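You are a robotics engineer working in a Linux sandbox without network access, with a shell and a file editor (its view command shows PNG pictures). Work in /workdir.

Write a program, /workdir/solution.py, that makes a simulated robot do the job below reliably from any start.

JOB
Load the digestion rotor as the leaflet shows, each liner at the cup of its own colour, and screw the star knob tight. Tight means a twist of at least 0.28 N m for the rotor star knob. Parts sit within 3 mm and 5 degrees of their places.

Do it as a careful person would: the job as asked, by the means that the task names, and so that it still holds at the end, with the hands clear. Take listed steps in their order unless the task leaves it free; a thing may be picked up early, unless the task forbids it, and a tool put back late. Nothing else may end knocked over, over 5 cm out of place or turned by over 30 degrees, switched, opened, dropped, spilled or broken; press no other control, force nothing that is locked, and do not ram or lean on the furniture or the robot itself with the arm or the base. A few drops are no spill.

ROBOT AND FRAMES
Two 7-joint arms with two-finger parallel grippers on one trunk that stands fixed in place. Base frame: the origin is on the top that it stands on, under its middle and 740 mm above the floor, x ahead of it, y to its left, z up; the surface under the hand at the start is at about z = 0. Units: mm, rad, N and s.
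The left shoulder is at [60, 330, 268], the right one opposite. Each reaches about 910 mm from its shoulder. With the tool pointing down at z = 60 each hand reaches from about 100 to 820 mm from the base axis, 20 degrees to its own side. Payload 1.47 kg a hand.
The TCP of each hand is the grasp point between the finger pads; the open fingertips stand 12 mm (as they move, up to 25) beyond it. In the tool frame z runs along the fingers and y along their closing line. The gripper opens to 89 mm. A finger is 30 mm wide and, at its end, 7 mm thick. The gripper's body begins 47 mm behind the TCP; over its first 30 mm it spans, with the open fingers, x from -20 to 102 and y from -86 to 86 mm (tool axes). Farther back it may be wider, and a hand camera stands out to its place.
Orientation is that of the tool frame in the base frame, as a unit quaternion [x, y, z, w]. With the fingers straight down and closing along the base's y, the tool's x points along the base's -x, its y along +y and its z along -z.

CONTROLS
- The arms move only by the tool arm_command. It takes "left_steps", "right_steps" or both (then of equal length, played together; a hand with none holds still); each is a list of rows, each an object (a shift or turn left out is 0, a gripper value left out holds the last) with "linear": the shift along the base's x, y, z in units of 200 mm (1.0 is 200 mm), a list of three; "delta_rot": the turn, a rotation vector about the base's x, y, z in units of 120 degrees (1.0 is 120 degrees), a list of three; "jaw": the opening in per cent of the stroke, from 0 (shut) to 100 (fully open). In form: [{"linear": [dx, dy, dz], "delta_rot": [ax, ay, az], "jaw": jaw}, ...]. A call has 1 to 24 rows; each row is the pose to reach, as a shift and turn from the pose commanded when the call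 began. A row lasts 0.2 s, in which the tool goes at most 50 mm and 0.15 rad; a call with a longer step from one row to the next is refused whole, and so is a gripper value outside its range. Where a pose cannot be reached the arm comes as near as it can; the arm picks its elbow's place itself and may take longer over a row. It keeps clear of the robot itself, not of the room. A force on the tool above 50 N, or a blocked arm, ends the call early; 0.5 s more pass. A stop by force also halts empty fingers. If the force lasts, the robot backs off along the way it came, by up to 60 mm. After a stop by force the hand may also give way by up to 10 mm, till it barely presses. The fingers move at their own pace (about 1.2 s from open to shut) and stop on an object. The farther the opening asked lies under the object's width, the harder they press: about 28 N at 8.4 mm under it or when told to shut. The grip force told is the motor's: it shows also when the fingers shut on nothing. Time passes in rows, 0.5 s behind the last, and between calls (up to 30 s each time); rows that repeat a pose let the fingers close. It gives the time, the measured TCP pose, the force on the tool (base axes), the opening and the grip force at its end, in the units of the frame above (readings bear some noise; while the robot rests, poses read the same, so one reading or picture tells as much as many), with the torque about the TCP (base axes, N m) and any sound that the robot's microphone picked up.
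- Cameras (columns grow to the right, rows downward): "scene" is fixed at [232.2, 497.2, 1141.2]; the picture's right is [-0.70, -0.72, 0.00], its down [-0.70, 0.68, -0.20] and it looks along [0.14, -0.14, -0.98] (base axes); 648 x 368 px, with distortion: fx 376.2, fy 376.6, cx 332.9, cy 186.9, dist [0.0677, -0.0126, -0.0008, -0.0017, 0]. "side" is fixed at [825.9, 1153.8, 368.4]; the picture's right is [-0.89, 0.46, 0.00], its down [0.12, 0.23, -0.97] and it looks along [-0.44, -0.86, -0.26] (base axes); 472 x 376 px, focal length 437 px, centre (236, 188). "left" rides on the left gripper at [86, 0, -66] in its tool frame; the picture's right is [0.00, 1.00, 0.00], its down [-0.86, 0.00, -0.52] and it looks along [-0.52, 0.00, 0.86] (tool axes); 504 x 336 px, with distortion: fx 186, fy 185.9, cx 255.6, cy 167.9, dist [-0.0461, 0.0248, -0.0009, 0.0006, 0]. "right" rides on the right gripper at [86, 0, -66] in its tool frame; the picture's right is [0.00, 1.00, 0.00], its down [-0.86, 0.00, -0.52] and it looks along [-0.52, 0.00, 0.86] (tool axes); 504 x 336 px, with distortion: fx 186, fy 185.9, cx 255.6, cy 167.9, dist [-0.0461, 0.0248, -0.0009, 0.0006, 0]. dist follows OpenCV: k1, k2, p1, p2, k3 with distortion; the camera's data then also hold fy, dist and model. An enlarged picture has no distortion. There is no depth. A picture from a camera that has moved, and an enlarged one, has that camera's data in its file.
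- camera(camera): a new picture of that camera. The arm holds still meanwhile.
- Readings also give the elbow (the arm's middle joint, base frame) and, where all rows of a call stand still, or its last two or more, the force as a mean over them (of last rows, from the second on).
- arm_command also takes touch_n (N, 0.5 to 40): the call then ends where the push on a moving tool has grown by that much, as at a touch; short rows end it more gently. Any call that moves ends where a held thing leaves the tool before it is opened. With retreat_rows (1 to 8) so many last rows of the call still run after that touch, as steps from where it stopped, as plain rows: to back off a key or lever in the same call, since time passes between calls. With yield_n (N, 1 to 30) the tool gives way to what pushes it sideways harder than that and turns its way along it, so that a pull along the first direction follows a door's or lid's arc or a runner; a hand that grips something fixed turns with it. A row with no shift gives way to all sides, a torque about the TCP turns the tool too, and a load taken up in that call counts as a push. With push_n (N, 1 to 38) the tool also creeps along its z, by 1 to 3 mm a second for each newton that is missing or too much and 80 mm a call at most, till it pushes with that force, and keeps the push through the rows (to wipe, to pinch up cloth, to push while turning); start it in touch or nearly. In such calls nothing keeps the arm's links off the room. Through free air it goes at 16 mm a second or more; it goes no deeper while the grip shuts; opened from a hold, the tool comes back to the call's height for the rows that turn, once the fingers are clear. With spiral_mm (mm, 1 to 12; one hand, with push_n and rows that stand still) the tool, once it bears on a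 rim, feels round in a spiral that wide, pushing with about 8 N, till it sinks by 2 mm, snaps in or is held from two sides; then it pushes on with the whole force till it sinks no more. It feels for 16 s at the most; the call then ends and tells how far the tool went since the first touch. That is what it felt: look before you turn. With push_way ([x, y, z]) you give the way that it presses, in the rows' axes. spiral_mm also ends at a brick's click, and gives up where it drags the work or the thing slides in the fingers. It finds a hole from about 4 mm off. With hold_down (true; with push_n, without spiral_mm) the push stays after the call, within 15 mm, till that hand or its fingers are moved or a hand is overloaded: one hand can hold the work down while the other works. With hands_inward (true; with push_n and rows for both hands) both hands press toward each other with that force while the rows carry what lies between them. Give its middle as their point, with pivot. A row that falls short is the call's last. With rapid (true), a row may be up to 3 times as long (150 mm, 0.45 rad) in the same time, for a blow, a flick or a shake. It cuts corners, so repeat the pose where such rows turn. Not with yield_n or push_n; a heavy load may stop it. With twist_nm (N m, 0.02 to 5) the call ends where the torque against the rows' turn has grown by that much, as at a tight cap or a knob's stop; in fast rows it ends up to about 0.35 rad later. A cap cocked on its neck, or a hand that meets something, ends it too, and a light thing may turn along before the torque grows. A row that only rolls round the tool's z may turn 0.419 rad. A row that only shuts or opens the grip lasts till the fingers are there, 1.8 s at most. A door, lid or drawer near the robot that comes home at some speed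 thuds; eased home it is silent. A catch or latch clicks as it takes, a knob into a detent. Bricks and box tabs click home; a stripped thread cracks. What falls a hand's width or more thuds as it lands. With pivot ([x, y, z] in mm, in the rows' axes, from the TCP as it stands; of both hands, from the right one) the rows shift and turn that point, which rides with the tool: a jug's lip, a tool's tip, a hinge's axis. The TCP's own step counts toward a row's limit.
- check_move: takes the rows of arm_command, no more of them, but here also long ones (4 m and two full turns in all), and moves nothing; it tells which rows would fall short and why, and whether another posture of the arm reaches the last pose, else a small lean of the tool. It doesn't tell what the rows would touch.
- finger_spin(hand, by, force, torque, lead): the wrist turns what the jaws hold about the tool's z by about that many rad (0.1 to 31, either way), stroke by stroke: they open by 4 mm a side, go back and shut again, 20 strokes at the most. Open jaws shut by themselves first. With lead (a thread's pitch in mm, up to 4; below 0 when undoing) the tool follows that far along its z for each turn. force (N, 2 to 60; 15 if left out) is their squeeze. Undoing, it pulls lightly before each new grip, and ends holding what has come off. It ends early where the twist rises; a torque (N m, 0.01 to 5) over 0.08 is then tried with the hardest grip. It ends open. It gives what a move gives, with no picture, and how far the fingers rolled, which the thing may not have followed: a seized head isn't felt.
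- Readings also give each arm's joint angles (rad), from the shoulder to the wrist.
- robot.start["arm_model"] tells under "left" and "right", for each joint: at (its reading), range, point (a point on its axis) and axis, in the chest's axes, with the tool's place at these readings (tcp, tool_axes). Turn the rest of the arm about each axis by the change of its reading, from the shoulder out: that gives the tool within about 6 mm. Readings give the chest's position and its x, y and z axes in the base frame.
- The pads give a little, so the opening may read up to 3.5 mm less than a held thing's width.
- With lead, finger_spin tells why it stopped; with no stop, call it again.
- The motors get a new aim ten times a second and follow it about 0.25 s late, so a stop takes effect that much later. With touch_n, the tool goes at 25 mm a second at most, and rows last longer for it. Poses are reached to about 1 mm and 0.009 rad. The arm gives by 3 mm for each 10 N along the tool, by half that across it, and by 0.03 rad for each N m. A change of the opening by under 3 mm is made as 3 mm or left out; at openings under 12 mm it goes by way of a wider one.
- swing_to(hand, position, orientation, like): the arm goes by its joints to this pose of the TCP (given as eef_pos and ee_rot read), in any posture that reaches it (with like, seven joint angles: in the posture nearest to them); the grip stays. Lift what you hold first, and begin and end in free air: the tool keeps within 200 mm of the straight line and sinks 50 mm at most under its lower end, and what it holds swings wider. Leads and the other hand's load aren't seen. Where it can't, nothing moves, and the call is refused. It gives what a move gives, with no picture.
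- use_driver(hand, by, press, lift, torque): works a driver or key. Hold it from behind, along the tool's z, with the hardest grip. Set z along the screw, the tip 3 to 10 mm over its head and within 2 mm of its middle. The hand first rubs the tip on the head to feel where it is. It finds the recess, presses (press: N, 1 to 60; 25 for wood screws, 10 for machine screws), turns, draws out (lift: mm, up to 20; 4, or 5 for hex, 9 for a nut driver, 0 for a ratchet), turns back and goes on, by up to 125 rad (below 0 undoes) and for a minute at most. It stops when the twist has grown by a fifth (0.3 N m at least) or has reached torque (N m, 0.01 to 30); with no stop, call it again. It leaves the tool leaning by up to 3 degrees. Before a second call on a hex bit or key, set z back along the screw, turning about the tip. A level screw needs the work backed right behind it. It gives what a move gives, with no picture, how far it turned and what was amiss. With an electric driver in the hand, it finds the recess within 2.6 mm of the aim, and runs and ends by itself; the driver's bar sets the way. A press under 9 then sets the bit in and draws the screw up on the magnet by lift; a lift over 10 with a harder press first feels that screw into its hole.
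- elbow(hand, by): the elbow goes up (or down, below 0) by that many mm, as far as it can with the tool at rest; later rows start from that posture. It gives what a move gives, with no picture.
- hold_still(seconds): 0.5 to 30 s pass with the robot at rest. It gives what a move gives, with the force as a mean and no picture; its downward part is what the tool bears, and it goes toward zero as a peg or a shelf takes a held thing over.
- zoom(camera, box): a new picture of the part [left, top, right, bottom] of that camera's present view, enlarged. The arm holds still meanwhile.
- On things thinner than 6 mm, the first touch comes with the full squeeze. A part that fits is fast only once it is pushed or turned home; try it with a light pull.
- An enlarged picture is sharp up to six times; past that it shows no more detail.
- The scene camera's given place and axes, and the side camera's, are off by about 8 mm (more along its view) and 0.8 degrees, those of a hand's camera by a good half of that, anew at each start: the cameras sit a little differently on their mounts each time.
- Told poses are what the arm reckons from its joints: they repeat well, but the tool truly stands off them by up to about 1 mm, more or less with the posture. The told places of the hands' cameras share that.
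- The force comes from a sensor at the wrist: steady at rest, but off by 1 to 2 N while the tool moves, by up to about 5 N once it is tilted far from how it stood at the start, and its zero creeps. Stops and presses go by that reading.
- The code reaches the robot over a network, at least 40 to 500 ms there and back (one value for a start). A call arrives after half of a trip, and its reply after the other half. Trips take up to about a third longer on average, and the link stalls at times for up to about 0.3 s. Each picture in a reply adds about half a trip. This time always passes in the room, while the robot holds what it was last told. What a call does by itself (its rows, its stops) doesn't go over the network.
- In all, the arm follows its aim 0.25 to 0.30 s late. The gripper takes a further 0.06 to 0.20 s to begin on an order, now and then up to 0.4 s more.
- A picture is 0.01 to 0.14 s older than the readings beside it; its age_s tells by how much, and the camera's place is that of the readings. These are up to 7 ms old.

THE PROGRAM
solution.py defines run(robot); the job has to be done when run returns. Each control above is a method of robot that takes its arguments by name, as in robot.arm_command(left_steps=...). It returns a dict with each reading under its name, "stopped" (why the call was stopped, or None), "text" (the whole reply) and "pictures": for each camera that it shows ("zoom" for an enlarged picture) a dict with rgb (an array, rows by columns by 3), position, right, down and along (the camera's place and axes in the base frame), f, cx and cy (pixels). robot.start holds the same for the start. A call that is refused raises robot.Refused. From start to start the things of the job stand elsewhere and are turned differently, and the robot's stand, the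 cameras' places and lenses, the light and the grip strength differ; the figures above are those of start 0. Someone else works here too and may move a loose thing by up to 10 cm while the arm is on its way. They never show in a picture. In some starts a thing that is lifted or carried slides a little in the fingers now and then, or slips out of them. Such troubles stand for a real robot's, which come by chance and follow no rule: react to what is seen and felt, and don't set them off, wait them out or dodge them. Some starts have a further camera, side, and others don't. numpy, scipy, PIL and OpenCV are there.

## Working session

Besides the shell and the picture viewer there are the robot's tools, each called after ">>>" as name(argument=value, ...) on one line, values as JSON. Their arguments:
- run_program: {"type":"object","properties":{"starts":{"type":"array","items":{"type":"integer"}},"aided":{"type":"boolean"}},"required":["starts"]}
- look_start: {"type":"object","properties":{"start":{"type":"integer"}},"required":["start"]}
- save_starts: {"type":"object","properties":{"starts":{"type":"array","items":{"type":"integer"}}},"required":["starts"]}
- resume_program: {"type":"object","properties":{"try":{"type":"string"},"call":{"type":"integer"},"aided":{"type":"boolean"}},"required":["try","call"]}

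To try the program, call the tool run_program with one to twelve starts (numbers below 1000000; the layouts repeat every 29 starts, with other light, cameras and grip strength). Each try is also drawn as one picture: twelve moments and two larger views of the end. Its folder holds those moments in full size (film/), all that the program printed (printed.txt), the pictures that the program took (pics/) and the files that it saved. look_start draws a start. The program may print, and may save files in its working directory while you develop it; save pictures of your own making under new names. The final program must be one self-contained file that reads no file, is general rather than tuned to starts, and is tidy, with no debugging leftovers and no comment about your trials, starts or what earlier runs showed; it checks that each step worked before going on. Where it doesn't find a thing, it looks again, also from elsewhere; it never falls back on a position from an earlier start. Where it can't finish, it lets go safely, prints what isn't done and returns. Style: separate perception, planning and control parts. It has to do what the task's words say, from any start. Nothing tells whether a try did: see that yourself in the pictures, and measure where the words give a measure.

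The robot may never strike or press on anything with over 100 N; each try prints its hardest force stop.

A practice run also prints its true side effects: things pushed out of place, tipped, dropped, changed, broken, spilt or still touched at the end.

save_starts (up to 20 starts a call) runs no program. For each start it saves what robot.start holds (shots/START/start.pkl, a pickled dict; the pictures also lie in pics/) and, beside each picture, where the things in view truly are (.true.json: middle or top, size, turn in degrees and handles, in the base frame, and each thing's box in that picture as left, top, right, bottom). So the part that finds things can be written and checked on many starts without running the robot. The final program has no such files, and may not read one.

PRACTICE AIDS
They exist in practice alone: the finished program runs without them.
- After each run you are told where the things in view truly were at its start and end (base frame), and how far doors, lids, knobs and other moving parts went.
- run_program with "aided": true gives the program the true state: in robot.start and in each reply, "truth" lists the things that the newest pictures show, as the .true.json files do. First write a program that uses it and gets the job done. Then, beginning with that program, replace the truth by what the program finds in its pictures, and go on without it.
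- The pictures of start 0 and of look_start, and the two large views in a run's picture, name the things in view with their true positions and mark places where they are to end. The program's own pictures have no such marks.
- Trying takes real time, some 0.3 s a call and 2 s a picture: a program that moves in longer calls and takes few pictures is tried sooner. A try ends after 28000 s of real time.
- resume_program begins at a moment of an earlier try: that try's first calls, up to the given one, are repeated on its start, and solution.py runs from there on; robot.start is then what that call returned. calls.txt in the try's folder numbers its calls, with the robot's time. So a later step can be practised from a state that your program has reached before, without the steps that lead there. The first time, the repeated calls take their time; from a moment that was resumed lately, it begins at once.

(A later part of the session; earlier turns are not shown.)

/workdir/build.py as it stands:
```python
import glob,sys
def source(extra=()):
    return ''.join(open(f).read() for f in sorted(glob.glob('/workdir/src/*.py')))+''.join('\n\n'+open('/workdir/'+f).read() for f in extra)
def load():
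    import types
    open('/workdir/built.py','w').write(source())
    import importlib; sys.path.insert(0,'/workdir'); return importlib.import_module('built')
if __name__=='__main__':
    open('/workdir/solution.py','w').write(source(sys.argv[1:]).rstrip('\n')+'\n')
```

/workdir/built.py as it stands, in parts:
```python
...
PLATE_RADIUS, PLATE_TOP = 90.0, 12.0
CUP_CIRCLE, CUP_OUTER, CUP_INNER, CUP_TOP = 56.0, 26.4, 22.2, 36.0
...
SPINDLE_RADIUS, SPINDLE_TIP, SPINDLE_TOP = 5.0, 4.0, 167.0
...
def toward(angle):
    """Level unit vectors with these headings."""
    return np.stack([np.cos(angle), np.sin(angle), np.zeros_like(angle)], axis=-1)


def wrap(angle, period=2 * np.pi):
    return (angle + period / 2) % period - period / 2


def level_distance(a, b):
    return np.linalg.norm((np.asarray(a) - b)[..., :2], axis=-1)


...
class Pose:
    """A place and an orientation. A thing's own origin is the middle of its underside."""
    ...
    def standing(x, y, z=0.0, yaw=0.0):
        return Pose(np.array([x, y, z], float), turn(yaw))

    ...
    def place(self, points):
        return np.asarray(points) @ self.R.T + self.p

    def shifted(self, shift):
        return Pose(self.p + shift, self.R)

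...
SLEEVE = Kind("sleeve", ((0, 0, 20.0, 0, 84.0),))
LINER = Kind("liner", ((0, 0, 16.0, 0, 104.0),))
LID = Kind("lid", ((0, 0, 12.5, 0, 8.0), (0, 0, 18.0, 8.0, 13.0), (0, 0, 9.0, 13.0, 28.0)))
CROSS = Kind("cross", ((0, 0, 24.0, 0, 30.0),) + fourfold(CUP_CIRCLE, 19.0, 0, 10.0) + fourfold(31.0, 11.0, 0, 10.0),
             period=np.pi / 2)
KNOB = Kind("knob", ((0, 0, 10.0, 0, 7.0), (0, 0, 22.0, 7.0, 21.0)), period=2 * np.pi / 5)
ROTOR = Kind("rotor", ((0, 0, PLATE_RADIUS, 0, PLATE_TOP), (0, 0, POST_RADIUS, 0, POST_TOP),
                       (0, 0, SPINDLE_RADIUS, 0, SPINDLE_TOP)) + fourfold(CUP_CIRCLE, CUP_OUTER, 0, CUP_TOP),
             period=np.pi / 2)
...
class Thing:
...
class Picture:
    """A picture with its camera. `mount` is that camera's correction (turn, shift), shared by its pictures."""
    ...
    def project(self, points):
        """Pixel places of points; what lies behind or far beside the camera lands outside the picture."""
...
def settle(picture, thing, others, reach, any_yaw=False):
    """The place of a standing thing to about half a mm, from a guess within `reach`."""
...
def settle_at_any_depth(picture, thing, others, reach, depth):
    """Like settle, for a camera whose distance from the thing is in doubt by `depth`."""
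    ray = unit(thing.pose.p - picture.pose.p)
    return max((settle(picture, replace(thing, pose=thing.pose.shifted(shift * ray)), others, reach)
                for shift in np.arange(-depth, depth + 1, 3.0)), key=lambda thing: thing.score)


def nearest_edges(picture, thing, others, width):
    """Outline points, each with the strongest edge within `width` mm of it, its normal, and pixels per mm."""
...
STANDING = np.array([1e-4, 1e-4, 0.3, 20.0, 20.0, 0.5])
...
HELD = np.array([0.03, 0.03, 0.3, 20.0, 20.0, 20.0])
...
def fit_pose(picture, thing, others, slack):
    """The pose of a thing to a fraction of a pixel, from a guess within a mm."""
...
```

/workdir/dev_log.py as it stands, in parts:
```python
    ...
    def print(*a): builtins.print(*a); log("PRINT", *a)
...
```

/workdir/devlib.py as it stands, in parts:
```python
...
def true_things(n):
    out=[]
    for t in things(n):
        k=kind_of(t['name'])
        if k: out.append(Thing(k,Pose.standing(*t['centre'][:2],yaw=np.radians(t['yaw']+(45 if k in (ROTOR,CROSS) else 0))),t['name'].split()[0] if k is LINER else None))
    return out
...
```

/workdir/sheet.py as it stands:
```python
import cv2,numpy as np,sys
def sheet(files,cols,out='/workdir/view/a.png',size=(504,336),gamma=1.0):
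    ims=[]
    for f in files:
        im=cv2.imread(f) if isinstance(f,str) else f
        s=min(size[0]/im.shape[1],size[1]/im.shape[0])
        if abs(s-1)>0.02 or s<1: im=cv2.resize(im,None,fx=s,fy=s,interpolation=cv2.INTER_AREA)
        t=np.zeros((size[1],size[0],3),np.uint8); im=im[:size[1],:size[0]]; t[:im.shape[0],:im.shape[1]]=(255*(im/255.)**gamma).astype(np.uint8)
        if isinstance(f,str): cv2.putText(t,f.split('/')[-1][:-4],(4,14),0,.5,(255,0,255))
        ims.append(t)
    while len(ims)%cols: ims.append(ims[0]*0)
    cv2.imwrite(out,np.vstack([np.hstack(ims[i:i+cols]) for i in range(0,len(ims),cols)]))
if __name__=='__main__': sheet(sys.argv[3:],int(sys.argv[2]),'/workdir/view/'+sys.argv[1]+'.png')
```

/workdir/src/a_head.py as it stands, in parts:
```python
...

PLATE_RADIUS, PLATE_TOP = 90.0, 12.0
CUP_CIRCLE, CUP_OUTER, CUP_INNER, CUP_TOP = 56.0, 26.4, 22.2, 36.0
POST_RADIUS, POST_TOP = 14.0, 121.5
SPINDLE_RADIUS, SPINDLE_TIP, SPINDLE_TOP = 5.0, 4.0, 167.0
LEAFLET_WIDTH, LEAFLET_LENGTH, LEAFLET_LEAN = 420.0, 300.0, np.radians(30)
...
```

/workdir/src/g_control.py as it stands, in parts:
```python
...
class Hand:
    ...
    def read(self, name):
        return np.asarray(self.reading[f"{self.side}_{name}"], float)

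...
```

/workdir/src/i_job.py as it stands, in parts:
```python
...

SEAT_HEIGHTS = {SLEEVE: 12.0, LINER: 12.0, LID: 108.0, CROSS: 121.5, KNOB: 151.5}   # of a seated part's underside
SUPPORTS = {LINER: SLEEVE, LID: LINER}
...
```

>>> run_program(starts=[0])

```text
start 0: the program ran to its end; ended at 493 s after 278 calls; force stops 0; side effects: dr knob is still touched; picture: runs/008_start0/film.png
truly, at the start (base frame, mm): digestion rotor middle [406.0, 163.0, 84.0], turned 47.0 degrees; pressure sleeve middle [552.0, 249.0, 42.0], turned -98.0 degrees; red banded liner middle [303.0, 27.0, 52.0], turned 50.0 degrees; liner lid middle [488.0, 283.0, 14.0], turned -3.0 degrees; pressure sleeve middle [302.0, 374.0, 42.0], turned -142.0 degrees; yellow banded liner middle [229.0, 87.0, 52.0], turned -11.0 degrees; liner lid middle [419.0, 478.0, 14.0], turned 6.0 degrees; pressure sleeve middle [450.0, 351.0, 42.0], turned -161.0 degrees; green banded liner middle [277.0, -40.0, 52.0], turned -52.0 degrees; liner lid middle [206.0, 327.0, 14.0], turned 115.0 degrees; pressure sleeve middle [725.0, 315.0, 42.0], turned -88.0 degrees; blue banded liner middle [143.0, 120.0, 52.0], turned 31.0 degrees; liner lid middle [280.0, 224.0, 14.0], turned 34.0 degrees; rotor clamping cross middle [706.0, 495.0, 15.0], turned 27.0 degrees; rotor star knob middle [183.0, -108.0, 11.0], turned 150.0 degrees; leaflet middle [552.0, -7.0, 133.0], turned -137.0 degrees
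truly, at the end (base frame, mm): digestion rotor middle [406.0, 163.0, 84.0], turned 47.0 degrees; pressure sleeve middle [404.0, 219.0, 56.0], turned 6.0 degrees; red banded liner middle [409.0, 107.0, 66.0], turned 60.0 degrees; liner lid middle [462.0, 165.0, 124.0], turned -28.0 degrees; pressure sleeve middle [409.0, 107.0, 56.0], turned 147.0 degrees; yellow banded liner middle [463.0, 165.0, 66.0], turned 20.0 degrees; liner lid middle [404.0, 219.0, 124.0], turned 34.0 degrees; pressure sleeve middle [349.0, 160.0, 56.0], turned 42.0 degrees; green banded liner middle [404.0, 219.0, 66.0], turned 64.0 degrees; liner lid middle [409.0, 107.0, 124.0], turned 92.0 degrees; pressure sleeve middle [463.0, 165.0, 56.0], turned -89.0 degrees; blue banded liner middle [349.0, 160.0, 66.0], turned -45.0 degrees; liner lid middle [350.0, 160.0, 124.0], turned -7.0 degrees; rotor clamping cross middle [406.0, 162.0, 138.0], turned -43.0 degrees; rotor star knob middle [406.0, 162.0, 187.0], turned -160.0 degrees; leaflet middle [552.0, -7.0, 133.0], turned -137.0 degrees
Not done: no screwing yet
real 253 s, cpu 21 s, calls 278
```

```bash
cd /workdir && cat runs/008_start0/log.txt | cut -c1-220
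```

```text
  3     [call 3 elbow] None 
 11 calibration [2.75 0.88 2.53] [-5.07 -3.57 11.95] 0.17 [0.92 0.92 0.91 0.88]
 14 hint sleeve [551.55 251.35] 0.92 0.93 None True True
 15 hint sleeve [301.05 376.35] 0.92 0.96 None True True
 16 hint sleeve [450.05 353.35] 0.91 0.94 None True True
 17 hint lid [279.55 225.35] 0.87 0.89 None True True
 18 hint lid [205.05 328.35] 0.84 0.94 None True True
 19 hint lid [486.55 284.85] 0.79 0.94 None True True
 20 hint lid [416.55 478.85] 0.75 0.93 None True True
 21 hint cross [704.05 495.85] 0.67 0.88 None True True
 22 hint knob [744.05 468.35] 0.57 0.42 None True True
 23 hint knob [671.55 423.85] 0.55 0.42 None True True
 24 hint knob [642.55 503.35] 0.54 0.32 None True True
 27 hint sleeve [725.05 317.85] 0.91 0.94 None True True
 28 hint liner [229.55  87.35] 0.82 0.91 yellow True True
 29 hint liner [145.05 119.35] 0.81 0.94 blue True True
 30 hint liner [303.55  28.35] 0.77 0.90 red True True
 31 hint liner [289.55  85.85] 0.49 0.19 None False True
 32 hint knob [66.55 -9.65] 0.37 0.14 None True True
 35 hint knob [ 185.55 -105.15] 0.66 0.83 None True True
 36 hint liner [279.55 -34.65] 0.65 0.91 green True True
 38 parts [[sleeve None [550.00 250.00]] [sleeve None [302.00 374.00]] [sleeve None [450.00 351.00]] [lid None [280.00 224.00]] [lid None [206.00 327.00]] [lid None [487.00 284.00]] [lid None [417.00 478.00]] [cross None
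 38 choice [[15.00 True] [15.00 True] [15.00 True] [15.00 True]]
 41 pick sleeve None [725.49 317.     0.  ] moved [ 1.69 -0.2   0.05] 0.92 [ -0.02 665.52  83.66   0.07   0.     0.     0.  ]
 45 gripped 39.90 25.2 [-0.29  0.    0.04] [-0.1 -0.2  0.3]
 46 put sleeve at the yellow cup 14.92 [ -0.39 433.78  95.7    0.37  -0.    -0.    -0.  ]
 48 held 0.81 shift [-1.71 -0.05 -1.45] turn [ 0.23 -0.07  3.82] gap 39.90
 48    pic 1
 48 measure rotor 0.91 shift [-0.16 -0.13 -0.3 ] top [-0.16 -0.13 -0.3 ] tilt 0.00
 48    pic 2
 50 held 0.81 shift [-0.47  0.55 -0.42] turn [ 0.06  0.1  -4.8 ] gap 39.90
 50    pic 3
 50 measure rotor 0.81 shift [-0.51 -0.1  -0.63] top [-0.51 -0.1  -0.63] tilt 0.00
 50    pic 4
 50   off [ 0.35 -0.61 59.96] 0.05 [-0.31 -0.03  0.69  2.29  0.03  0.87  0.28]
 52     [call 52 arm_command] stopped in row 12 (left hand): the force on the tool changed by as much as was asked; the commanded pose now lies on the row's line, as far along as the tool got 
 52   down True stopped in row 12 (left hand): the force on the tool changed by as much as was asked; the commanded pose now lies on the row's line, as far along as the tool got short 1.26 [0.04 0.68 1.26] [-0.3 -0.1  0.
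 55 measure sleeve 0.96 shift [ 0.69 -0.36  0.06] top [ 0.43 -0.42  0.06] tilt 0.14
 55    pic 5
 55   seated sleeve at the yellow cup [0.27 0.25 1.33] 0.14
 55 choice [[12.80 True] [12.80 True] [12.80 True]]
 58 pick sleeve None [552.09 250.17   0.  ] moved [ 1.61 -0.03  0.06] 0.87 [ -0.16 498.44  83.66  -0.1    0.     0.    -0.  ]
 62 gripped 39.60 24.4 [-0.29  0.23 -0.16] [-0.3  0.   0. ]
 63 put sleeve at the green cup 12.94 [ -0.31 360.35  94.57   1.78  -0.     0.     0.  ]
 65     [call 65 elbow] None 
 66 held 0.75 shift [-0.64  0.01 -1.69] turn [-0.04 -0.31 -0.87] gap 39.60
 66    pic 6
 66 measure rotor 0.86 shift [ 0.78  0.13 -0.27] top [ 0.78  0.13 -0.27] tilt 0.00
 66    pic 7
 68 held 0.74 shift [-0.24 -0.24  0.22] turn [-0.06  0.09 -3.28] gap 39.60
 68    pic 8
 68 measure rotor 0.85 shift [ 0.01 -0.32  0.26] top [ 0.01 -0.32  0.26] tilt 0.00
 68    pic 9
 68   off [-0.82  0.05 60.27] 0.07 [-0.26 -0.32  0.56  2.54  0.23  0.89  1.61]
 70     [call 70 arm_command] stopped in row 11 (left hand): the force on the tool changed by as much as was asked; the commanded pose now lies on the row's line, as far along as the tool got 
 70   down True stopped in row 11 (left hand): the force on the tool changed by as much as was asked; the commanded pose now lies on the row's line, as far along as the tool got short 1.37 [0.15 0.05 1.37] [-0.4 -0.2  0.
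 73 measure sleeve 0.97 shift [-0.38  0.94  0.06] top [-0.43  0.57  0.05] tilt 0.28
 73    pic 10
 73   seated sleeve at the green cup [-0.33  1.04  1.42] 0.28
 73 choice [[10.60 True] [10.60 True] [11.80 True] [11.80 True]]
 76 pick sleeve None [450.52 351.62   0.  ] moved [0.98 0.57 0.02] 0.93 [  0.05 392.03  86.08  -0.05  -0.     0.17   0.  ]
 80 gripped 39.60 24.7 [-0.64  0.58 -0.18] [-0.4 -0.2  0.4]
 81 put sleeve at the blue cup 13.72 [ -0.53 335.26  96.96  -2.18   0.     0.17  -0.  ]
 84 held 0.82 shift [-2.29 -1.49 -1.52] turn [0.07 0.06 6.58] gap 39.60
 84    pic 11
 84 measure rotor 0.89 shift [0.4  0.46 0.38] top [0.4  0.46 0.38] tilt 0.00
 84    pic 12
 86 held 0.77 shift [0.4  0.14 0.47] turn [-0.1  -0.17 -4.92] gap 39.60
 86    pic 13
 86 measure rotor 0.85 shift [ 0.08 -0.03 -0.06] top [ 0.08 -0.03 -0.06] tilt 0.00
 86    pic 14
 86   off [ 0.04 -0.46 60.09] 0.33 [ 0.42 -0.47  0.18  2.73 -0.07  0.76 -2.19]
 88     [call 88 arm_command] stopped in row 11 (left hand): the force on the tool changed by as much as was asked; the commanded pose now lies on the row's line, as far along as the tool got 
 88   down True stopped in row 11 (left hand): the force on the tool changed by as much as was asked; the commanded pose now lies on the row's line, as far along as the tool got short 1.88 [-0.04  0.43  1.88] [-0.1 -0.1 
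 91 measure sleeve 0.97 shift [-1.53 -0.73  0.1 ] top [-1.19 -0.52  0.1 ] tilt 0.23
 91    pic 15
 91   seated sleeve at the blue cup [-1.54 -0.15  1.98] 0.23
 91 choice [[14.20 True]]
 95 pick sleeve None [302.68 374.98   0.  ] moved [-0.92  0.49  0.  ] 0.91 [  0.18 246.7   83.66  -0.09   0.     0.     0.  ]
 99 gripped 39.60 25.4 [ 0.02 -0.18 -0.06] [-0.1 -0.3  0.3]
100 put sleeve at the red cup 14.51 [ -0.57 413.57  94.97  -0.8    0.     0.    -0.  ]
102 held 0.85 shift [-2.47  1.04 -1.74] turn [-0.   -0.04 -5.9 ] gap 39.60
102    pic 16
102 measure rotor 0.85 shift [-0.67  0.49  0.45] top [-0.67  0.49  0.45] tilt 0.00
102    pic 17
104 held 0.82 shift [ 0.07  0.14 -0.01] turn [-0.03 -0.17 -7.73] gap 39.60
104    pic 18
104 measure rotor 0.85 shift [-0.14 -0.04 -0.6 ] top [-0.14 -0.04 -0.6 ] tilt 0.00
104    pic 19
104   off [-0.15 -0.03 59.33] 0.20 [ 0.07 -0.09  0.5   2.35  0.06  0.88 -0.73]
106     [call 106 arm_command] stopped in row 12 (left hand): the force on the tool changed by as much as was asked; the commanded pose now lies on the row's line, as far along as the tool got 
106   down True stopped in row 12 (left hand): the force on the tool changed by as much as was asked; the commanded pose now lies on the row's line, as far along as the tool got short 1.23 [-0.18  0.21  1.23] [-0.3  0.1 
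109 measure sleeve 0.97 shift [ 0.49 -0.68  0.07] top [ 0.51 -0.3   0.07] tilt 0.08
109    pic 20
109   seated sleeve at the red cup [ 0.46 -0.08  1.31] 0.08
109 choice [[16.90 True]]
112     [call 112 elbow] None 
113 pick liner yellow [228.6   87.97   0.  ] moved [-1.3   0.24  0.04] 0.85 [ -0.96 294.99 111.38  -0.03   0.     0.    -0.  ]
117 gripped 31.70 25.1 [0.6  0.13 0.82] [0.1 0.  0.2]
118 put liner at the yellow cup 16.82 [ -0.39 433.85 123.43   0.12  -0.    -0.    -0.  ]
120 held 0.81 shift [ 0.17  0.59 -1.24] turn [-0.24 -0.06  3.14] gap 31.70
120    pic 21
120 measure rotor 0.86 shift [ 0.22 -0.35  0.44] top [ 0.22 -0.35  0.44] tilt 0.00
120    pic 22
122 held 0.79 shift [-0.18  0.07  0.08] turn [ 0.07 -0.25  7.65] gap 31.70
122    pic 23
122 measure sleeve 0.86 shift [ 0.01 -0.63  0.16] top [-0.2  -0.38  0.16] tilt 0.17
122    pic 24
122   off [ -0.4   -0.48 117.49] 0.19 [ 0.25 -0.12  0.13  2.13  0.02  1.14  0.05]
124     [call 124 arm_command] stopped in row 15 (left hand): the force on the tool changed by as much as was asked; the commanded pose now lies on the row's line, as far along as the tool got 
124   down True stopped in row 15 (left hand): the force on the tool changed by as much as was asked; the commanded pose now lies on the row's line, as far along as the tool got short -0.51 [-0.36  0.26 -0.51] [-0.3 -0.1
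127 measure liner 0.98 shift [0.96 0.16 0.1 ] top [0.19 0.38 0.09] tilt 0.56
127    pic 25
127   seated liner at the yellow cup [1.12 0.85 1.07] 0.56
127 choice [[14.90 True]]
130 pick liner green [277.16 -39.35   0.  ] moved [-1.38 -1.44  0.07] 0.81 [ -1.04 428.49 111.38   0.1    0.     0.     0.  ]
134 gripped 31.40 24.2 [0.04 0.05 0.22] [ 0.  -0.1  0.1]
135 put liner at the green cup 14.87 [ -0.31 361.73 123.26   1.42   0.01  -0.01   0.  ]
138 held 0.77 shift [-1.05 -0.07 -1.22] turn [-0.34  0.36 -7.03] gap 31.40
138    pic 26
138 measure rotor 0.79 shift [0.03 0.31 0.28] top [0.03 0.31 0.28] tilt 0.00
138    pic 27
140 held 0.73 shift [-0.3  -0.05 -0.36] turn [-0.23  0.01  6.71] gap 31.40
140    pic 28
140 measure sleeve 0.89 shift [0.63 0.02 0.04] top [ 0.22 -0.52  0.04] tilt 0.68
140    pic 29
140   off [  0.04  -0.75 117.03] 0.17 [ 0.02 -0.38  0.26  2.35  0.1   1.17  1.45]
142     [call 142 arm_command] stopped in row 16 (left hand): the force on the tool changed by as much as was asked; the commanded pose now lies on the row's line, as far along as the tool got 
142   down True stopped in row 16 (left hand): the force on the tool changed by as much as was asked; the commanded pose now lies on the row's line, as far along as the tool got short -1.07 [ 0.56 -0.52 -1.07] [-0.4  0. 
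145 measure liner 0.98 shift [-0.55  0.62  0.06] top [-0.79  0.14  0.06] tilt 0.26
145    pic 30
145   seated liner at the green cup [-0.64  0.11  0.46] 0.26
145 choice [[13.90 True]]
148 pick liner blue [143.39 120.21   0.  ] moved [-0.85  0.38  0.  ] 0.77 [ -1.19 225.81 111.38  -0.04   0.     0.    -0.  ]
152 gripped 31.40 24.5 [-0.29  0.59 -0.28] [ 0.1 -0.1  0. ]
153 put liner at the blue cup 14.07 [ -0.52 335.41 123.04  -1.96   0.     0.    -0.  ]
155     [call 155 elbow] None 
156 held 0.79 shift [ 1.02  1.12 -1.26] turn [-0.17 -0.05  6.07] gap 31.40
156    pic 31
156 measure rotor 0.77 shift [-0.61 -0.5  -0.12] top [-0.61 -0.5  -0.12] tilt 0.00
156    pic 32
158 held 0.81 shift [-0.54 -0.12  0.13] turn [ 0.1  -0.02 -2.58] gap 31.40
158    pic 33
158 measure sleeve 0.90 shift [ 0.4  -0.19 -0.05] top [ 1.01  0.15 -0.06] tilt 0.70
158    pic 34
158   off [ -0.21  -0.43 117.93] 0.25 [ 0.9  -0.5  -0.31  2.44 -0.17  1.18 -1.9 ]
160     [call 160 arm_command] stopped in row 15 (left hand): the force on the tool changed by as much as was asked; the commanded pose now lies on the row's line, as far along as the tool got 
160   down True stopped in row 15 (left hand): the force on the tool changed by as much as was asked; the commanded pose now lies on the row's line, as far along as the tool got short -0.87 [ 0.38  0.03 -0.87] [-0.1  0.2
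163 measure liner 0.96 shift [-0.24 -0.54 -0.01] top [-0.33 -0.7  -0.01] tilt 0.17
163    pic 35
163   seated liner at the blue cup [-0.5  -0.75  1.04] 0.17
163 choice [[16.30 True]]
166 pick liner red [303.5   28.04   0.  ] moved [ 0.36 -0.38  0.  ] 0.82 [ -0.89 387.92 111.38  -0.09   0.     0.    -0.  ]
170 gripped 31.70 25.8 [-0.2  -0.14  0.52] [-0.1 -0.2  0.2]
171 put liner at the red cup 16.46 [ -0.57 412.62 123.72  -0.36   0.    -0.     0.  ]
173 held 0.81 shift [-0.27  1.28 -1.08] turn [-0.15 -0.04 -2.89] gap 31.70
173    pic 36
173 measure rotor 0.85 shift [0.31 0.1  0.35] top [0.31 0.1  0.35] tilt 0.00
173    pic 37
175 held 0.84 shift [ 0.4  -0.9  -0.24] turn [ 0.03 -0.06 -4.24] gap 31.70
175    pic 38
175 measure sleeve 0.87 shift [ 0.33 -0.47  0.14] top [ 0.16 -0.06  0.14] tilt 0.34
175    pic 39
175   off [ -0.46  -0.24 117.46] 0.27 [ 0.59 -0.2  -0.02  2.21  0.    1.13 -0.32]
177     [call 177 arm_command] stopped in row 16 (left hand): the force on the tool changed by as much as was asked; the commanded pose now lies on the row's line, as far along as the tool got 
177   down True stopped in row 16 (left hand): the force on the tool changed by as much as was asked; the commanded pose now lies on the row's line, as far along as the tool got short -0.94 [-0.02  0.15 -0.94] [ 0.  -0.1
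180 measure liner 0.98 shift [-0.09  0.74  0.04] top [0.14 0.39 0.05] tilt 0.17
180    pic 40
180   seated liner at the red cup [0.93 0.53 0.55] 0.17
180 choice [[14.90 True] [16.90 True] [16.90 True]]
183 pick lid None [487.8  284.83   0.  ] moved [0.22 0.07 0.  ] 0.90 [ -0.11 430.09  40.48   0.07   0.     0.    -0.  ]
187 gripped 18.20 25.2 [-0.1   0.37 -0.68] [-0.1  0.   0.3]
188 put lid at the yellow cup 16.89 [ -0.39 433.64 147.97  -0.07   0.     0.    -0.  ]
190 held 0.86 shift [-1.35  0.67 -1.74] turn [ 0.01 -0.21  0.02] gap 18.20
190    pic 41
190 measure rotor 0.86 shift [ 0.37  0.03 -0.21] top [ 0.37  0.03 -0.21] tilt 0.00
190    pic 42
192 held 0.83 shift [-0.26 -0.49  0.11] turn [0.06 0.   0.01] gap 18.20
192    pic 43
192 measure liner 0.98 shift [ 0.33 -0.75  0.13] top [ 0.03 -0.24  0.13] tilt 0.71
192    pic 44
192   off [-0.15 -0.16 41.62] 0.26 [ 0.42 -0.07 -0.03  2.22 -0.01  0.99 -0.06]
194     [call 194 arm_command] stopped in row 13 (left hand): the force on the tool changed by as much as was asked; the commanded pose now lies on the row's line, as far along as the tool got 
194   down True stopped in row 13 (left hand): the force on the tool changed by as much as was asked; the commanded pose now lies on the row's line, as far along as the tool got short -0.98 [ 0.01  0.13 -0.98] [-0.1  0. 
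197 measure lid 0.93 shift [0.41 0.12 0.05] top [0.43 0.04 0.05] tilt 0.03
197    pic 45
197   seated lid at the yellow cup [0.59 0.46 0.27] 0.03
197 choice [[14.90 True] [15.30 True]]
200 pick lid None [418.37 479.07   0.  ] moved [-0.06  1.11  0.  ] 0.90 [  0.39 388.01  40.48  -0.06   0.     0.    -0.  ]
204 gripped 17.50 25.2 [ 0.23 -0.57 -0.18] [-0.1 -0.1  0.2]
205 put lid at the green cup 15.31 [ -0.31 360.99 148.26   1.13  -0.    -0.    -0.  ]
207 held 0.84 shift [-1.36 -0.35 -2.06] turn [ 0.29 -0.16 -0.  ] gap 17.50
207    pic 46
207 measure rotor 0.80 shift [-0.09  0.28 -0.43] top [-0.09  0.28 -0.43] tilt 0.00
207    pic 47
209 held 0.81 shift [-0.17  0.29  0.47] turn [ 0.01 -0.03 -0.  ] gap 17.50
209    pic 48
209 measure liner 0.97 shift [-0.06  0.21  0.05] top [-0.44 -0.03  0.05] tilt 0.34
209    pic 49
209   off [ 0.62  0.33 43.28] 0.32 [ 0.22 -0.33  0.08  2.48  0.04  0.98  1.1 ]
211     [call 211 arm_command] stopped in row 12 (left hand): the force on the tool changed by as much as was asked; the commanded pose now lies on the row's line, as far along as the tool got 
211   down True stopped in row 12 (left hand): the force on the tool changed by as much as was asked; the commanded pose now lies on the row's line, as far along as the tool got short 0.59 [0.88 0.32 0.59] [-0.3 -0.1  0.
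214 measure lid 0.90 shift [0.67 0.39 0.08] top [0.56 0.37 0.08] tilt 0.20
214    pic 50
214   seated lid at the green cup [0.53 0.46 1.18] 0.20
214 choice [[14.30 True]]
217 pick lid None [280.04 224.69   0.  ] moved [0.69 0.48 0.  ] 0.90 [ -0.45 243.9   40.48  -1.03   0.     0.     0.  ]
221 gripped 18.20 25.6 [-0.34  0.31 -0.98] [ 0.  -0.1  0.2]
222 put lid at the blue cup 14.46 [ -0.52 335.09 147.03  -1.69   0.     0.    -0.  ]
224 held 0.77 shift [-0.74  1.58 -1.82] turn [-0.28  0.22 -0.02] gap 18.20
224    pic 51
224 measure rotor 0.81 shift [-0.27 -0.32 -0.04] top [-0.27 -0.32 -0.04] tilt 0.00
224    pic 52
226 held 0.75 shift [-0.08 -0.52  0.21] turn [-0.68  0.11 -0.05] gap 18.20
226    pic 53
226 measure liner 0.95 shift [ 0.09  0.76 -0.06] top [-0.15  0.58 -0.06] tilt 0.02
226    pic 54
226   off [ 0.22  0.08 43.02] 0.31 [ 0.95 -0.46 -0.39  2.56 -0.22  1.02 -1.5 ]
228     [call 228 arm_command] stopped in row 12 (left hand): the force on the tool changed by as much as was asked; the commanded pose now lies on the row's line, as far along as the tool got 
228   down True stopped in row 12 (left hand): the force on the tool changed by as much as was asked; the commanded pose now lies on the row's line, as far along as the tool got short 0.03 [ 0.21 -0.6   0.03] [-0.3  0.3 
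231 measure lid 0.81 shift [-0.44 -0.3   0.2 ] top [-0.45 -0.27  0.2 ] tilt 0.04
231    pic 55
231   seated lid at the blue cup [-0.63 -0.84  1.22] 0.04
231 choice [[11.90 True]]
234 pick lid None [205.87 328.1    0.  ] moved [-0.54 -0.05  0.  ] 0.88 [ -0.01 148.42  44.45  -0.07  -0.     0.35   0.  ]
238 gripped 18.20 26.1 [-0.2   0.02 -0.35] [-0.3 -0.2 -0.1]
239 put lid at the red cup 16.86 [ -0.57 415.35 151.59   0.09   0.01   0.35  -0.  ]
241 held 0.76 shift [-2.04  1.17 -1.69] turn [ 0.27 -0.42 -0.18] gap 18.20
241    pic 56
241 measure rotor 0.70 shift [-0.21  0.49  0.43] top [-0.22  0.48  0.43] tilt 0.00
241    pic 57
243 held 0.78 shift [ 0.32 -0.36  0.47] turn [0.24 0.17 0.04] gap 18.20
243    pic 58
243 measure liner 0.95 shift [-1.46  0.11 -0.13] top [-0.95 -0.29 -0.13] tilt 0.35
243    pic 59
243   off [ 0.32 -0.43 42.86] 0.14 [0.47 0.14 0.09 1.93 0.02 1.42 0.07]
245     [call 245 arm_command] stopped in row 12 (left hand): the force on the tool changed by as much as was asked; the commanded pose now lies on the row's line, as far along as the tool got 
245   down True stopped in row 12 (left hand): the force on the tool changed by as much as was asked; the commanded pose now lies on the row's line, as far along as the tool got short 0.55 [0.3  0.11 0.55] [-0.3  0.1  0.
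248 measure lid 0.95 shift [ 0.74 -0.13 -0.07] top [ 0.72 -0.15 -0.07] tilt 0.22
248    pic 60
248   seated lid at the red cup [0.71 0.21 0.91] 0.22
248 choice [[11.20 True] [16.60 True] [10.40 True]]
251 pick cross None [706.   496.32   0.  ] moved [0.07 0.47 0.  ] 0.84 [  0.25 666.94  35.65   0.22   0.     0.    -0.  ]
255 gripped 47.90 27.7 [-0.3  -0.12  0.05] [-0.7 -0.2  1.3]
256 put cross 16.56 [ -0.45 382.88 157.12  -0.29   0.     0.    -0.  ]
258 held 0.80 shift [-0.6   1.19 -1.39] turn [ 0.05 -0.16  0.09] gap 47.90
258    pic 61
258 measure rotor 0.82 shift [ 0.32 -0.51 -0.18] top [ 0.32 -0.51 -0.18] tilt 0.00
258    pic 62
260 held 0.81 shift [ 0.17 -0.06  0.33] turn [ 0.06  0.1  -0.  ] gap 47.90
260    pic 63
260 measure rotor 0.83 shift [-0.06  0.18  0.04] top [-0.06  0.18  0.04] tilt 0.00
260    pic 64
260   off [  0.19  -0.3  100.96] 0.02 [ 0.39 -0.3   0.05  2.26  0.02  1.18 -0.31]
262     [call 262 arm_command] stopped in row 19 (left hand): the force on the tool changed by as much as was asked; the commanded pose now lies on the row's line, as far along as the tool got 
262   down True stopped in row 19 (left hand): the force on the tool changed by as much as was asked; the commanded pose now lies on the row's line, as far along as the tool got short 1.06 [ 0.08 -0.5   1.06] [0.2 0.  0.
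265 measure cross 0.87 shift [ 0.17 -0.07 -0.22] top [ 0.15 -0.01 -0.22] tilt 0.10
265    pic 65
265   seated cross [ 0.27 -0.51  0.84] 0.10
265 choice [[11.40 True]]
268 pick knob None [ 184.53 -107.02    0.  ] moved [-1.03 -1.03  0.  ] 0.86 [ -1.29 454.49  31.43  -0.15   0.     0.     0.  ]
272 gripped 43.90 28.2 [ 0.37 -0.18 -0.13] [ 0.4 -0.2  0.2]
273 put knob 11.25 [ -0.45 383.79 182.58  -0.15  -0.     0.01   0.  ]
275 held 0.75 shift [ 0.17  0.57 -1.28] turn [-0.16  0.49 -0.62] gap 43.90
275    pic 66
275 measure rotor 0.83 shift [ 0.   -0.04 -0.05] top [ 0.   -0.04 -0.05] tilt 0.00
275    pic 67
277 held 0.73 shift [ 0.17 -0.27  0.01] turn [-0.26  0.05  0.08] gap 43.90
277    pic 68
277 measure rotor 0.85 shift [ 0.01 -0.03 -0.04] top [ 0.01 -0.03 -0.04] tilt 0.00
277    pic 69
277   off [ 0.42  0.23 50.25] 0.46 [ 0.34 -0.28  0.11  2.31  0.02  1.12 -0.15]
278 PRINT Not done: no screwing yet
```

View /workdir/runs/008_start0/film.png

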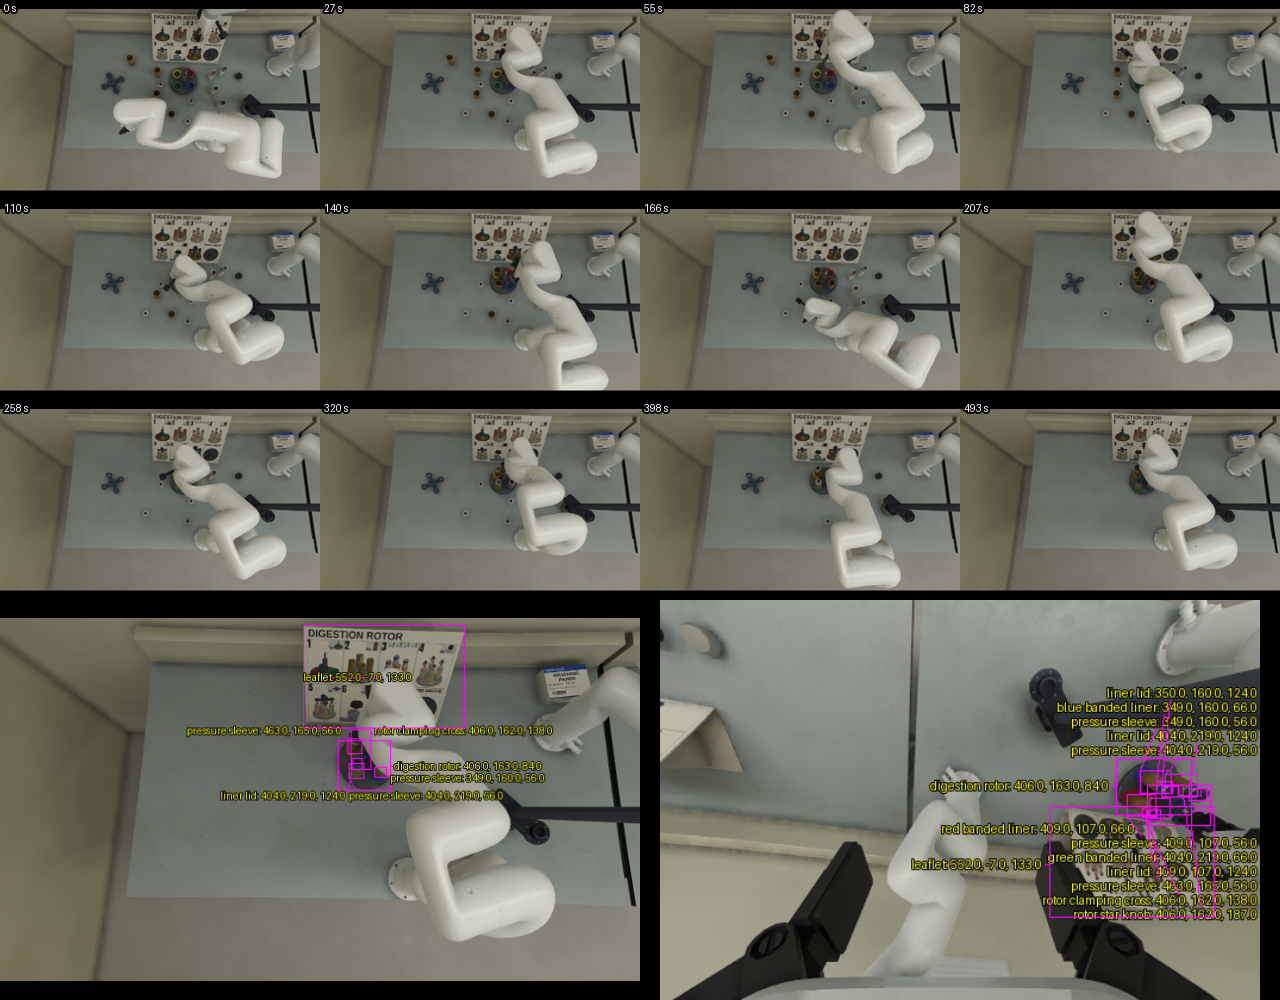

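```bash
cd /workdir
cat > t_geo.py <<'EOF'
from devlib import *
import built
from scipy.optimize import least_squares
mount=np.array([2.15e-3,.92e-3,2.47e-3,-5.08,-3.46,11.74])
def load(name):
    p,r,t=pickle.load(open(name+'.pkl','rb')); return Picture(p,mount)
T=true_things(0); rot=Thing(ROTOR,Pose.standing(406,163.95,yaw=np.radians(2.36)))
names=[f'runs/006_start0/{a}{i}' for a,k in (('rotorhi',5),('rotorlo',4),('spindle',4)) for i in range(k)]
obs=[]
for nm in names:
    p=load(nm); t=fit_pose(p,rot,[],STANDING); P,E,N,s=nearest_edges(p,t,[],0.8); obs.append((p,0,P,E,N,s))
objs=[rot]
for run_,a,k in (('006','sleeve',SLEEVE),('006','lid',LID),('007','liner',LINER),('007','cross',CROSS),('007','knob',KNOB)):
    ps=[load(f'runs/{run_}_start0/{a}{i}') for i in range(3)]
    c=np.mean([p.pose.p for p in ps],0); t=min([t for t in T if t.kind is k],key=lambda t:level_distance(t.pose.p,c))
    objs.append(t)
    for p in ps:
        f=fit_pose(p,settle_at_any_depth(p,settle(p,t,[],4.5,True),[],3,3),[],HELD); print(a,f.score.__round__(2),f.pose.p,np.degrees(f.pose.tilt).round(2),p.pose.p[2].round())
        objs[-1]=Thing(k,Pose.standing(*f.pose.p[:2],yaw=f.pose.yaw)) if p is ps[0] else objs[-1]
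        if k.period: f=replace(f,pose=f.pose@Pose.standing(0,0,yaw=round(wrap(objs[-1].pose.yaw-f.pose.yaw)/k.period)*k.period))
        P,E,N,s=nearest_edges(p,f,[],0.6); obs.append((p,len(objs)-1,P,E,N,s))
def groups(P):
    r=np.hypot(P[:,0],P[:,1]); C=CUP_CIRCLE*toward(np.arange(4)*np.pi/2); k=np.argmin(np.linalg.norm(P[:,None,:2]-C[None,:,:2],axis=2),1); d=(P-C[k])*[1,1,0]; rc=np.linalg.norm(d,axis=1)
    return r,d,rc,C[k]
def res(x):
    mount[:]=x[:6]*[1e-3,1e-3,1e-3,1,1,1]; g=x[6:14]; out=[]
    O=x[14:14+3*len(objs)].reshape(-1,3); S=x[14+3*len(objs):].reshape(-1,3)
    for (p,j,P,E,N,s),sh in zip(obs,S):
        P=P.copy()
        if j==0:
            r,d,rc,C=groups(P); pl=P[:,2]==PLATE_TOP; cu=P[:,2]==CUP_TOP; tip=P[:,2]==SPINDLE_TOP
            P[pl,:2]*=1+g[1]/90; P[pl,2]+=g[0]
            o=cu&(rc>24); i=cu&(rc<24); P[o]+=d[o]/rc[o,None]*g[3]; P[i]+=d[i]/rc[i,None]*g[4]; P[cu]+=C[cu]/56*g[5]; P[cu,2]+=g[2]
            P[tip,:2]*=1+g[6]/4; P[tip,2]+=g[7]
        pose=(objs[j].pose@Pose.standing(O[j,0],O[j,1],yaw=O[j,2]/100)).shifted(sh)
        out.append(((p.project(pose.place(P))-E)*N).sum(1)/s)
    return np.concatenate(out+[S.ravel()*0.4,O.ravel()*1e-3])
x=np.zeros(14+3*len(objs)+3*len(obs)); x[:6]=mount*[1e3,1e3,1e3,1,1,1]
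r=least_squares(res,x,loss='soft_l1',f_scale=0.1)
print('mount',r.x[:6]); print(dict(zip('platez plater cupz cupo cupi circle tipr tipz'.split(),r.x[6:14].round(2)))); print('med',np.median(abs(r.fun)))
print(r.x[14+3*len(objs):].reshape(-1,3).T)
EOF
python3 t_geo.py
```

```text
sleeve 0.96 [302.24 374.7   -1.29] 0.07 230.0
sleeve 0.96 [301.57 375.23  -1.28] 0.12 229.0
sleeve 0.96 [301.85 375.57  -1.31] 0.14 230.0
lid 0.89 [417.98 478.3   -1.35] 0.05 144.0
lid 0.92 [417.05 478.52  -1.6 ] 0.14 144.0
lid 0.92 [417.26 479.43  -1.45] 0.05 144.0
liner 0.92 [228.76  88.14  -0.58] 0.14 225.0
liner 0.95 [228.7   88.46  -0.78] 0.08 225.0
liner 0.96 [229.08  88.52  -0.95] 0.08 225.0
cross 0.88 [705.94 495.83  -1.13] 0.2 184.0
cross 0.9 [705.44 496.14  -0.91] 0.1 185.0
cross 0.89 [705.76 496.78  -0.69] 0.07 185.0
knob 0.95 [ 183.69 -106.13   -1.18] 0.14 205.0
knob 0.91 [ 183.95 -106.04   -1.3 ] 0.22 205.0
knob 0.9 [ 184.38 -105.97   -1.41] 0.09 205.0
mount [ 0.79  1.09  2.47 -5.16 -3.49 10.52]
{'platez': np.float64(-0.09), 'plater': np.float64(0.29), 'cupz': np.float64(-0.2), 'cupo': np.float64(0.21), 'cupi': np.float64(0.02), 'circle': np.float64(0.16), 'tipr': np.float64(0.1), 'tipz': np.float64(0.31)}
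med 0.09624945123143727
[[ 0.38 -0.12  0.02 -0.01  0.02 -0.06  0.    0.02  0.07 -0.07 -0.04 -0.06  0.01  0.02  0.01 -0.03  0.09 -0.04 -0.05  0.06  0.1  -0.19 -0.03 -0.04  0.07 -0.05 -0.04
   0.09]
 [-0.28 -0.1   0.41  0.03 -0.12  0.12 -0.06  0.02  0.12  0.02 -0.15  0.02  0.08 -0.01  0.16 -0.14 -0.   -0.07  0.07  0.07 -0.04 -0.03 -0.09  0.    0.09  0.05 -0.12
   0.06]
 [-0.25 -0.07  0.72  0.47 -0.04  0.2   0.12 -0.17  0.26 -0.02 -0.15 -0.62 -0.09 -0.22 -0.19 -0.24 -0.02 -0.29 -0.13  0.48  0.23  0.13 -0.03  0.23  0.47  0.09  0.02
  -0.19]]
```

```bash
cd /workdir/runs/008_start0 && python3 ../../sheet.py a 3 d003_held.jpg d004_measure.jpg d023_held.jpg d024_measure.jpg d043_held.jpg d044_measure.jpg d063_held.jpg d068_held.jpg d069_measure.jpg
```

```text
(no output)
```

View /workdir/view/a.png

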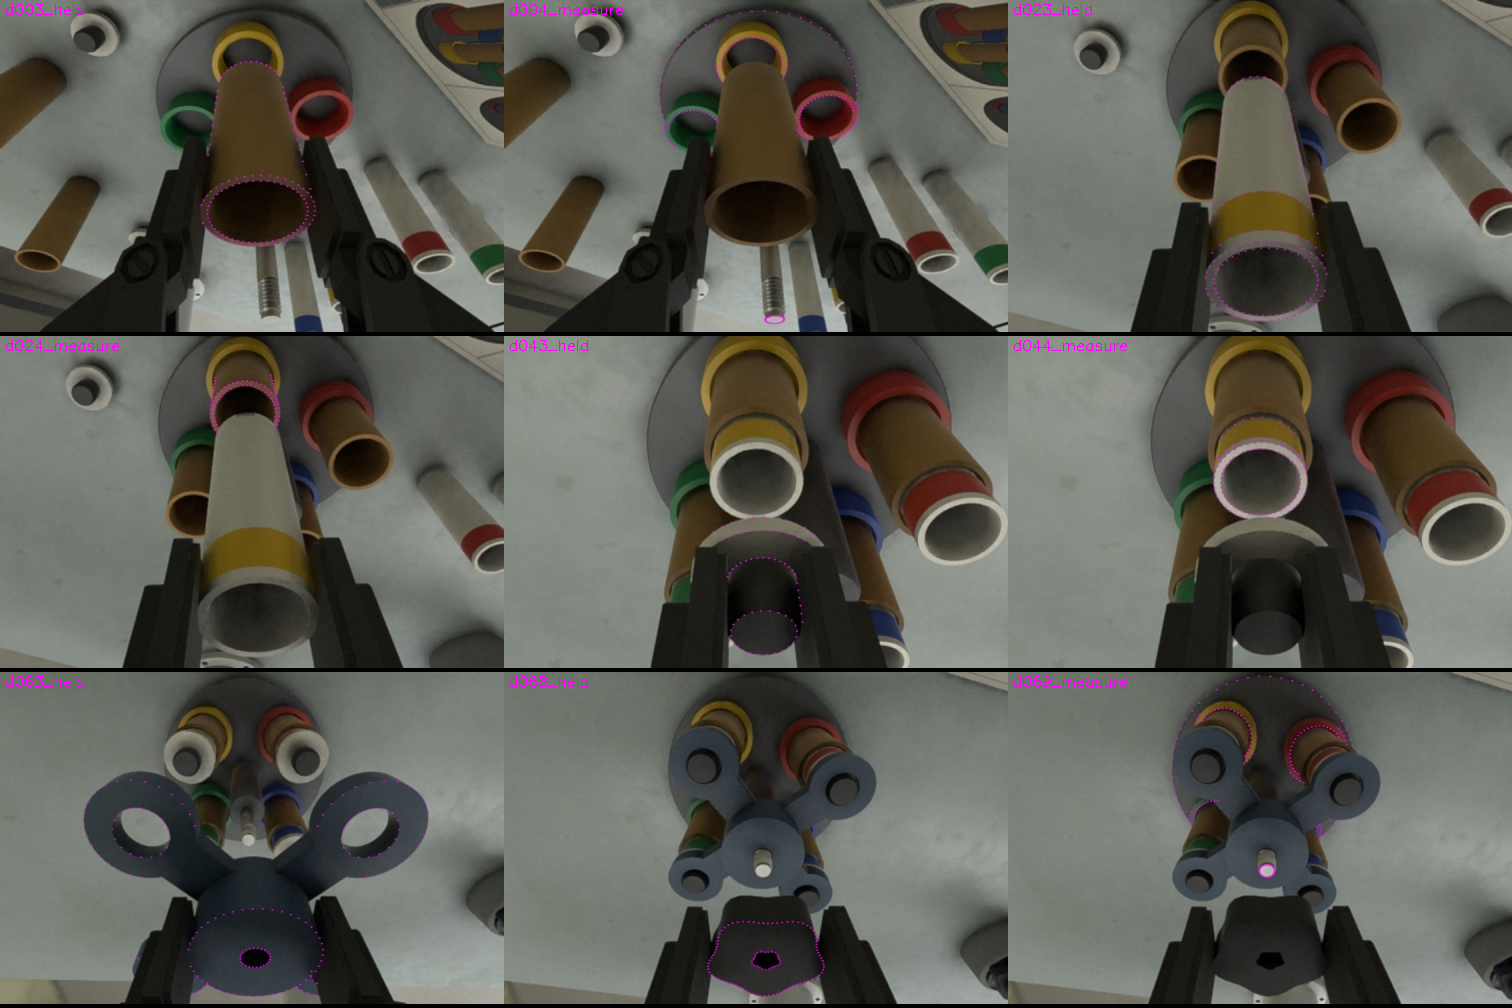

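```bash
cd /workdir && python3 - <<'EOF'
p='/workdir/src/a_head.py'; s=open(p).read()
s=s.replace("PLATE_RADIUS, PLATE_TOP = 90.0, 12.0","PLATE_RADIUS, PLATE_TOP = 90.3, 12.0").replace("56.0, 26.4, 22.2, 36.0","56.15, 26.6, 22.2, 35.9").replace("5.0, 4.0, 167.0","5.0, 4.1, 167.2")
open(p,'w').write(s)
p='/workdir/src/i_job.py'; s=open(p).read()
s=s.replace("{SLEEVE: 12.0, LINER: 12.0, LID: 108.0, CROSS: 121.5, KNOB: 151.5}","{SLEEVE: 14.0, LINER: 14.0, LID: 110.0, CROSS: 123.0, KNOB: 153.0}")
open(p,'w').write(s)
EOF
python3 t_cal.py | grep mount; tail -3 runs/008_start0/calls.txt
cat > solution.py <<'EOF'
import numpy as np, cv2
from scipy.spatial.transform import Rotation as Rot
np.set_printoptions(precision=2, suppress=True, linewidth=200)
def run(robot):
    def show(tag, r):
        R = Rot.from_quat(r['left_ee_rot']).as_matrix()
        print(tag, np.array(r['left_eef_pos']), 'yaw %.2f' % np.arctan2(R[1,0], R[0,0]), 'F', np.array(r['left_contact_force']), 'M', np.array(r['left_moment']), 'gap', r['left_finger_gap'], 'q7 %.2f' % r['left_joint angles'][6], (r['stopped'] or '')[:90])
    show('start', robot.start)
    r = robot.arm_command(left_steps=[{'linear': [0, 0, -1.0*i/200]} for i in range(1, 23)], touch_n=3); show('down', r); print(r['text'])
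    for k in range(4):
        r = robot.arm_command(left_steps=[{'delta_rot': [0, 0, -0.2*i/np.radians(120)]} for i in range(1, 4)], push_n=5); show('turn', r)
    print(r['text'])
    r = robot.finger_spin(hand='left', by=6.28, force=15, torque=0.05, lead=1.5); show('spin', r); print(r['text']); print([k for k in r])
    p = robot.zoom(camera='left', box=[170, 130, 340, 260])['pictures']['zoom']; cv2.imwrite('a.png', p['rgb'][..., ::-1])
    for k in range(3):
        r = robot.finger_spin(hand='left', by=31, force=15, torque=0.35, lead=1.5); show('spin', r); print(r['text'])
    p = robot.zoom(camera='left', box=[170, 130, 340, 260])['pictures']['zoom']; cv2.imwrite('b.png', p['rgb'][..., ::-1])
    r = robot.arm_command(left_steps=[{'linear': [0, 0, 0.1*i]} for i in range(1, 4)])
EOF
```

```text
   mount [0.13 1.02 2.78] [-5.15 -3.78 10.64] rotor [406.06 163.85   0.  ] 2.35 misfit 0.165 3.1s
   mount [-0.36  1.53  3.23] [-5.34 -4.13 10.67] rotor [406.11 163.89   0.  ] 2.33 misfit 0.180 1.4s
   mount [1.06 0.5  2.29] [-5.02 -3.4  10.67] rotor [406.07 163.85   0.  ] 2.37 misfit 0.147 1.4s
   mount [ 0.33 -0.46  5.18] [-4.89 -3.82 10.68] rotor [406.05 163.81   0.  ] 2.2 misfit 0.152 1.3s
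   mount [0.26 1.73 1.84] [-5.31 -3.7  10.64] rotor [406.04 163.9    0.  ] 2.4 misfit 0.173 1.3s
   mount [ 0.49 -1.57  7.85] [-4.74 -3.86 10.67] rotor [405.97 163.64   0.  ] 2.03 misfit 0.156 1.0s
276 491.1 s arm_command
277 491.3 s zoom
278 493.3 s arm_command
```

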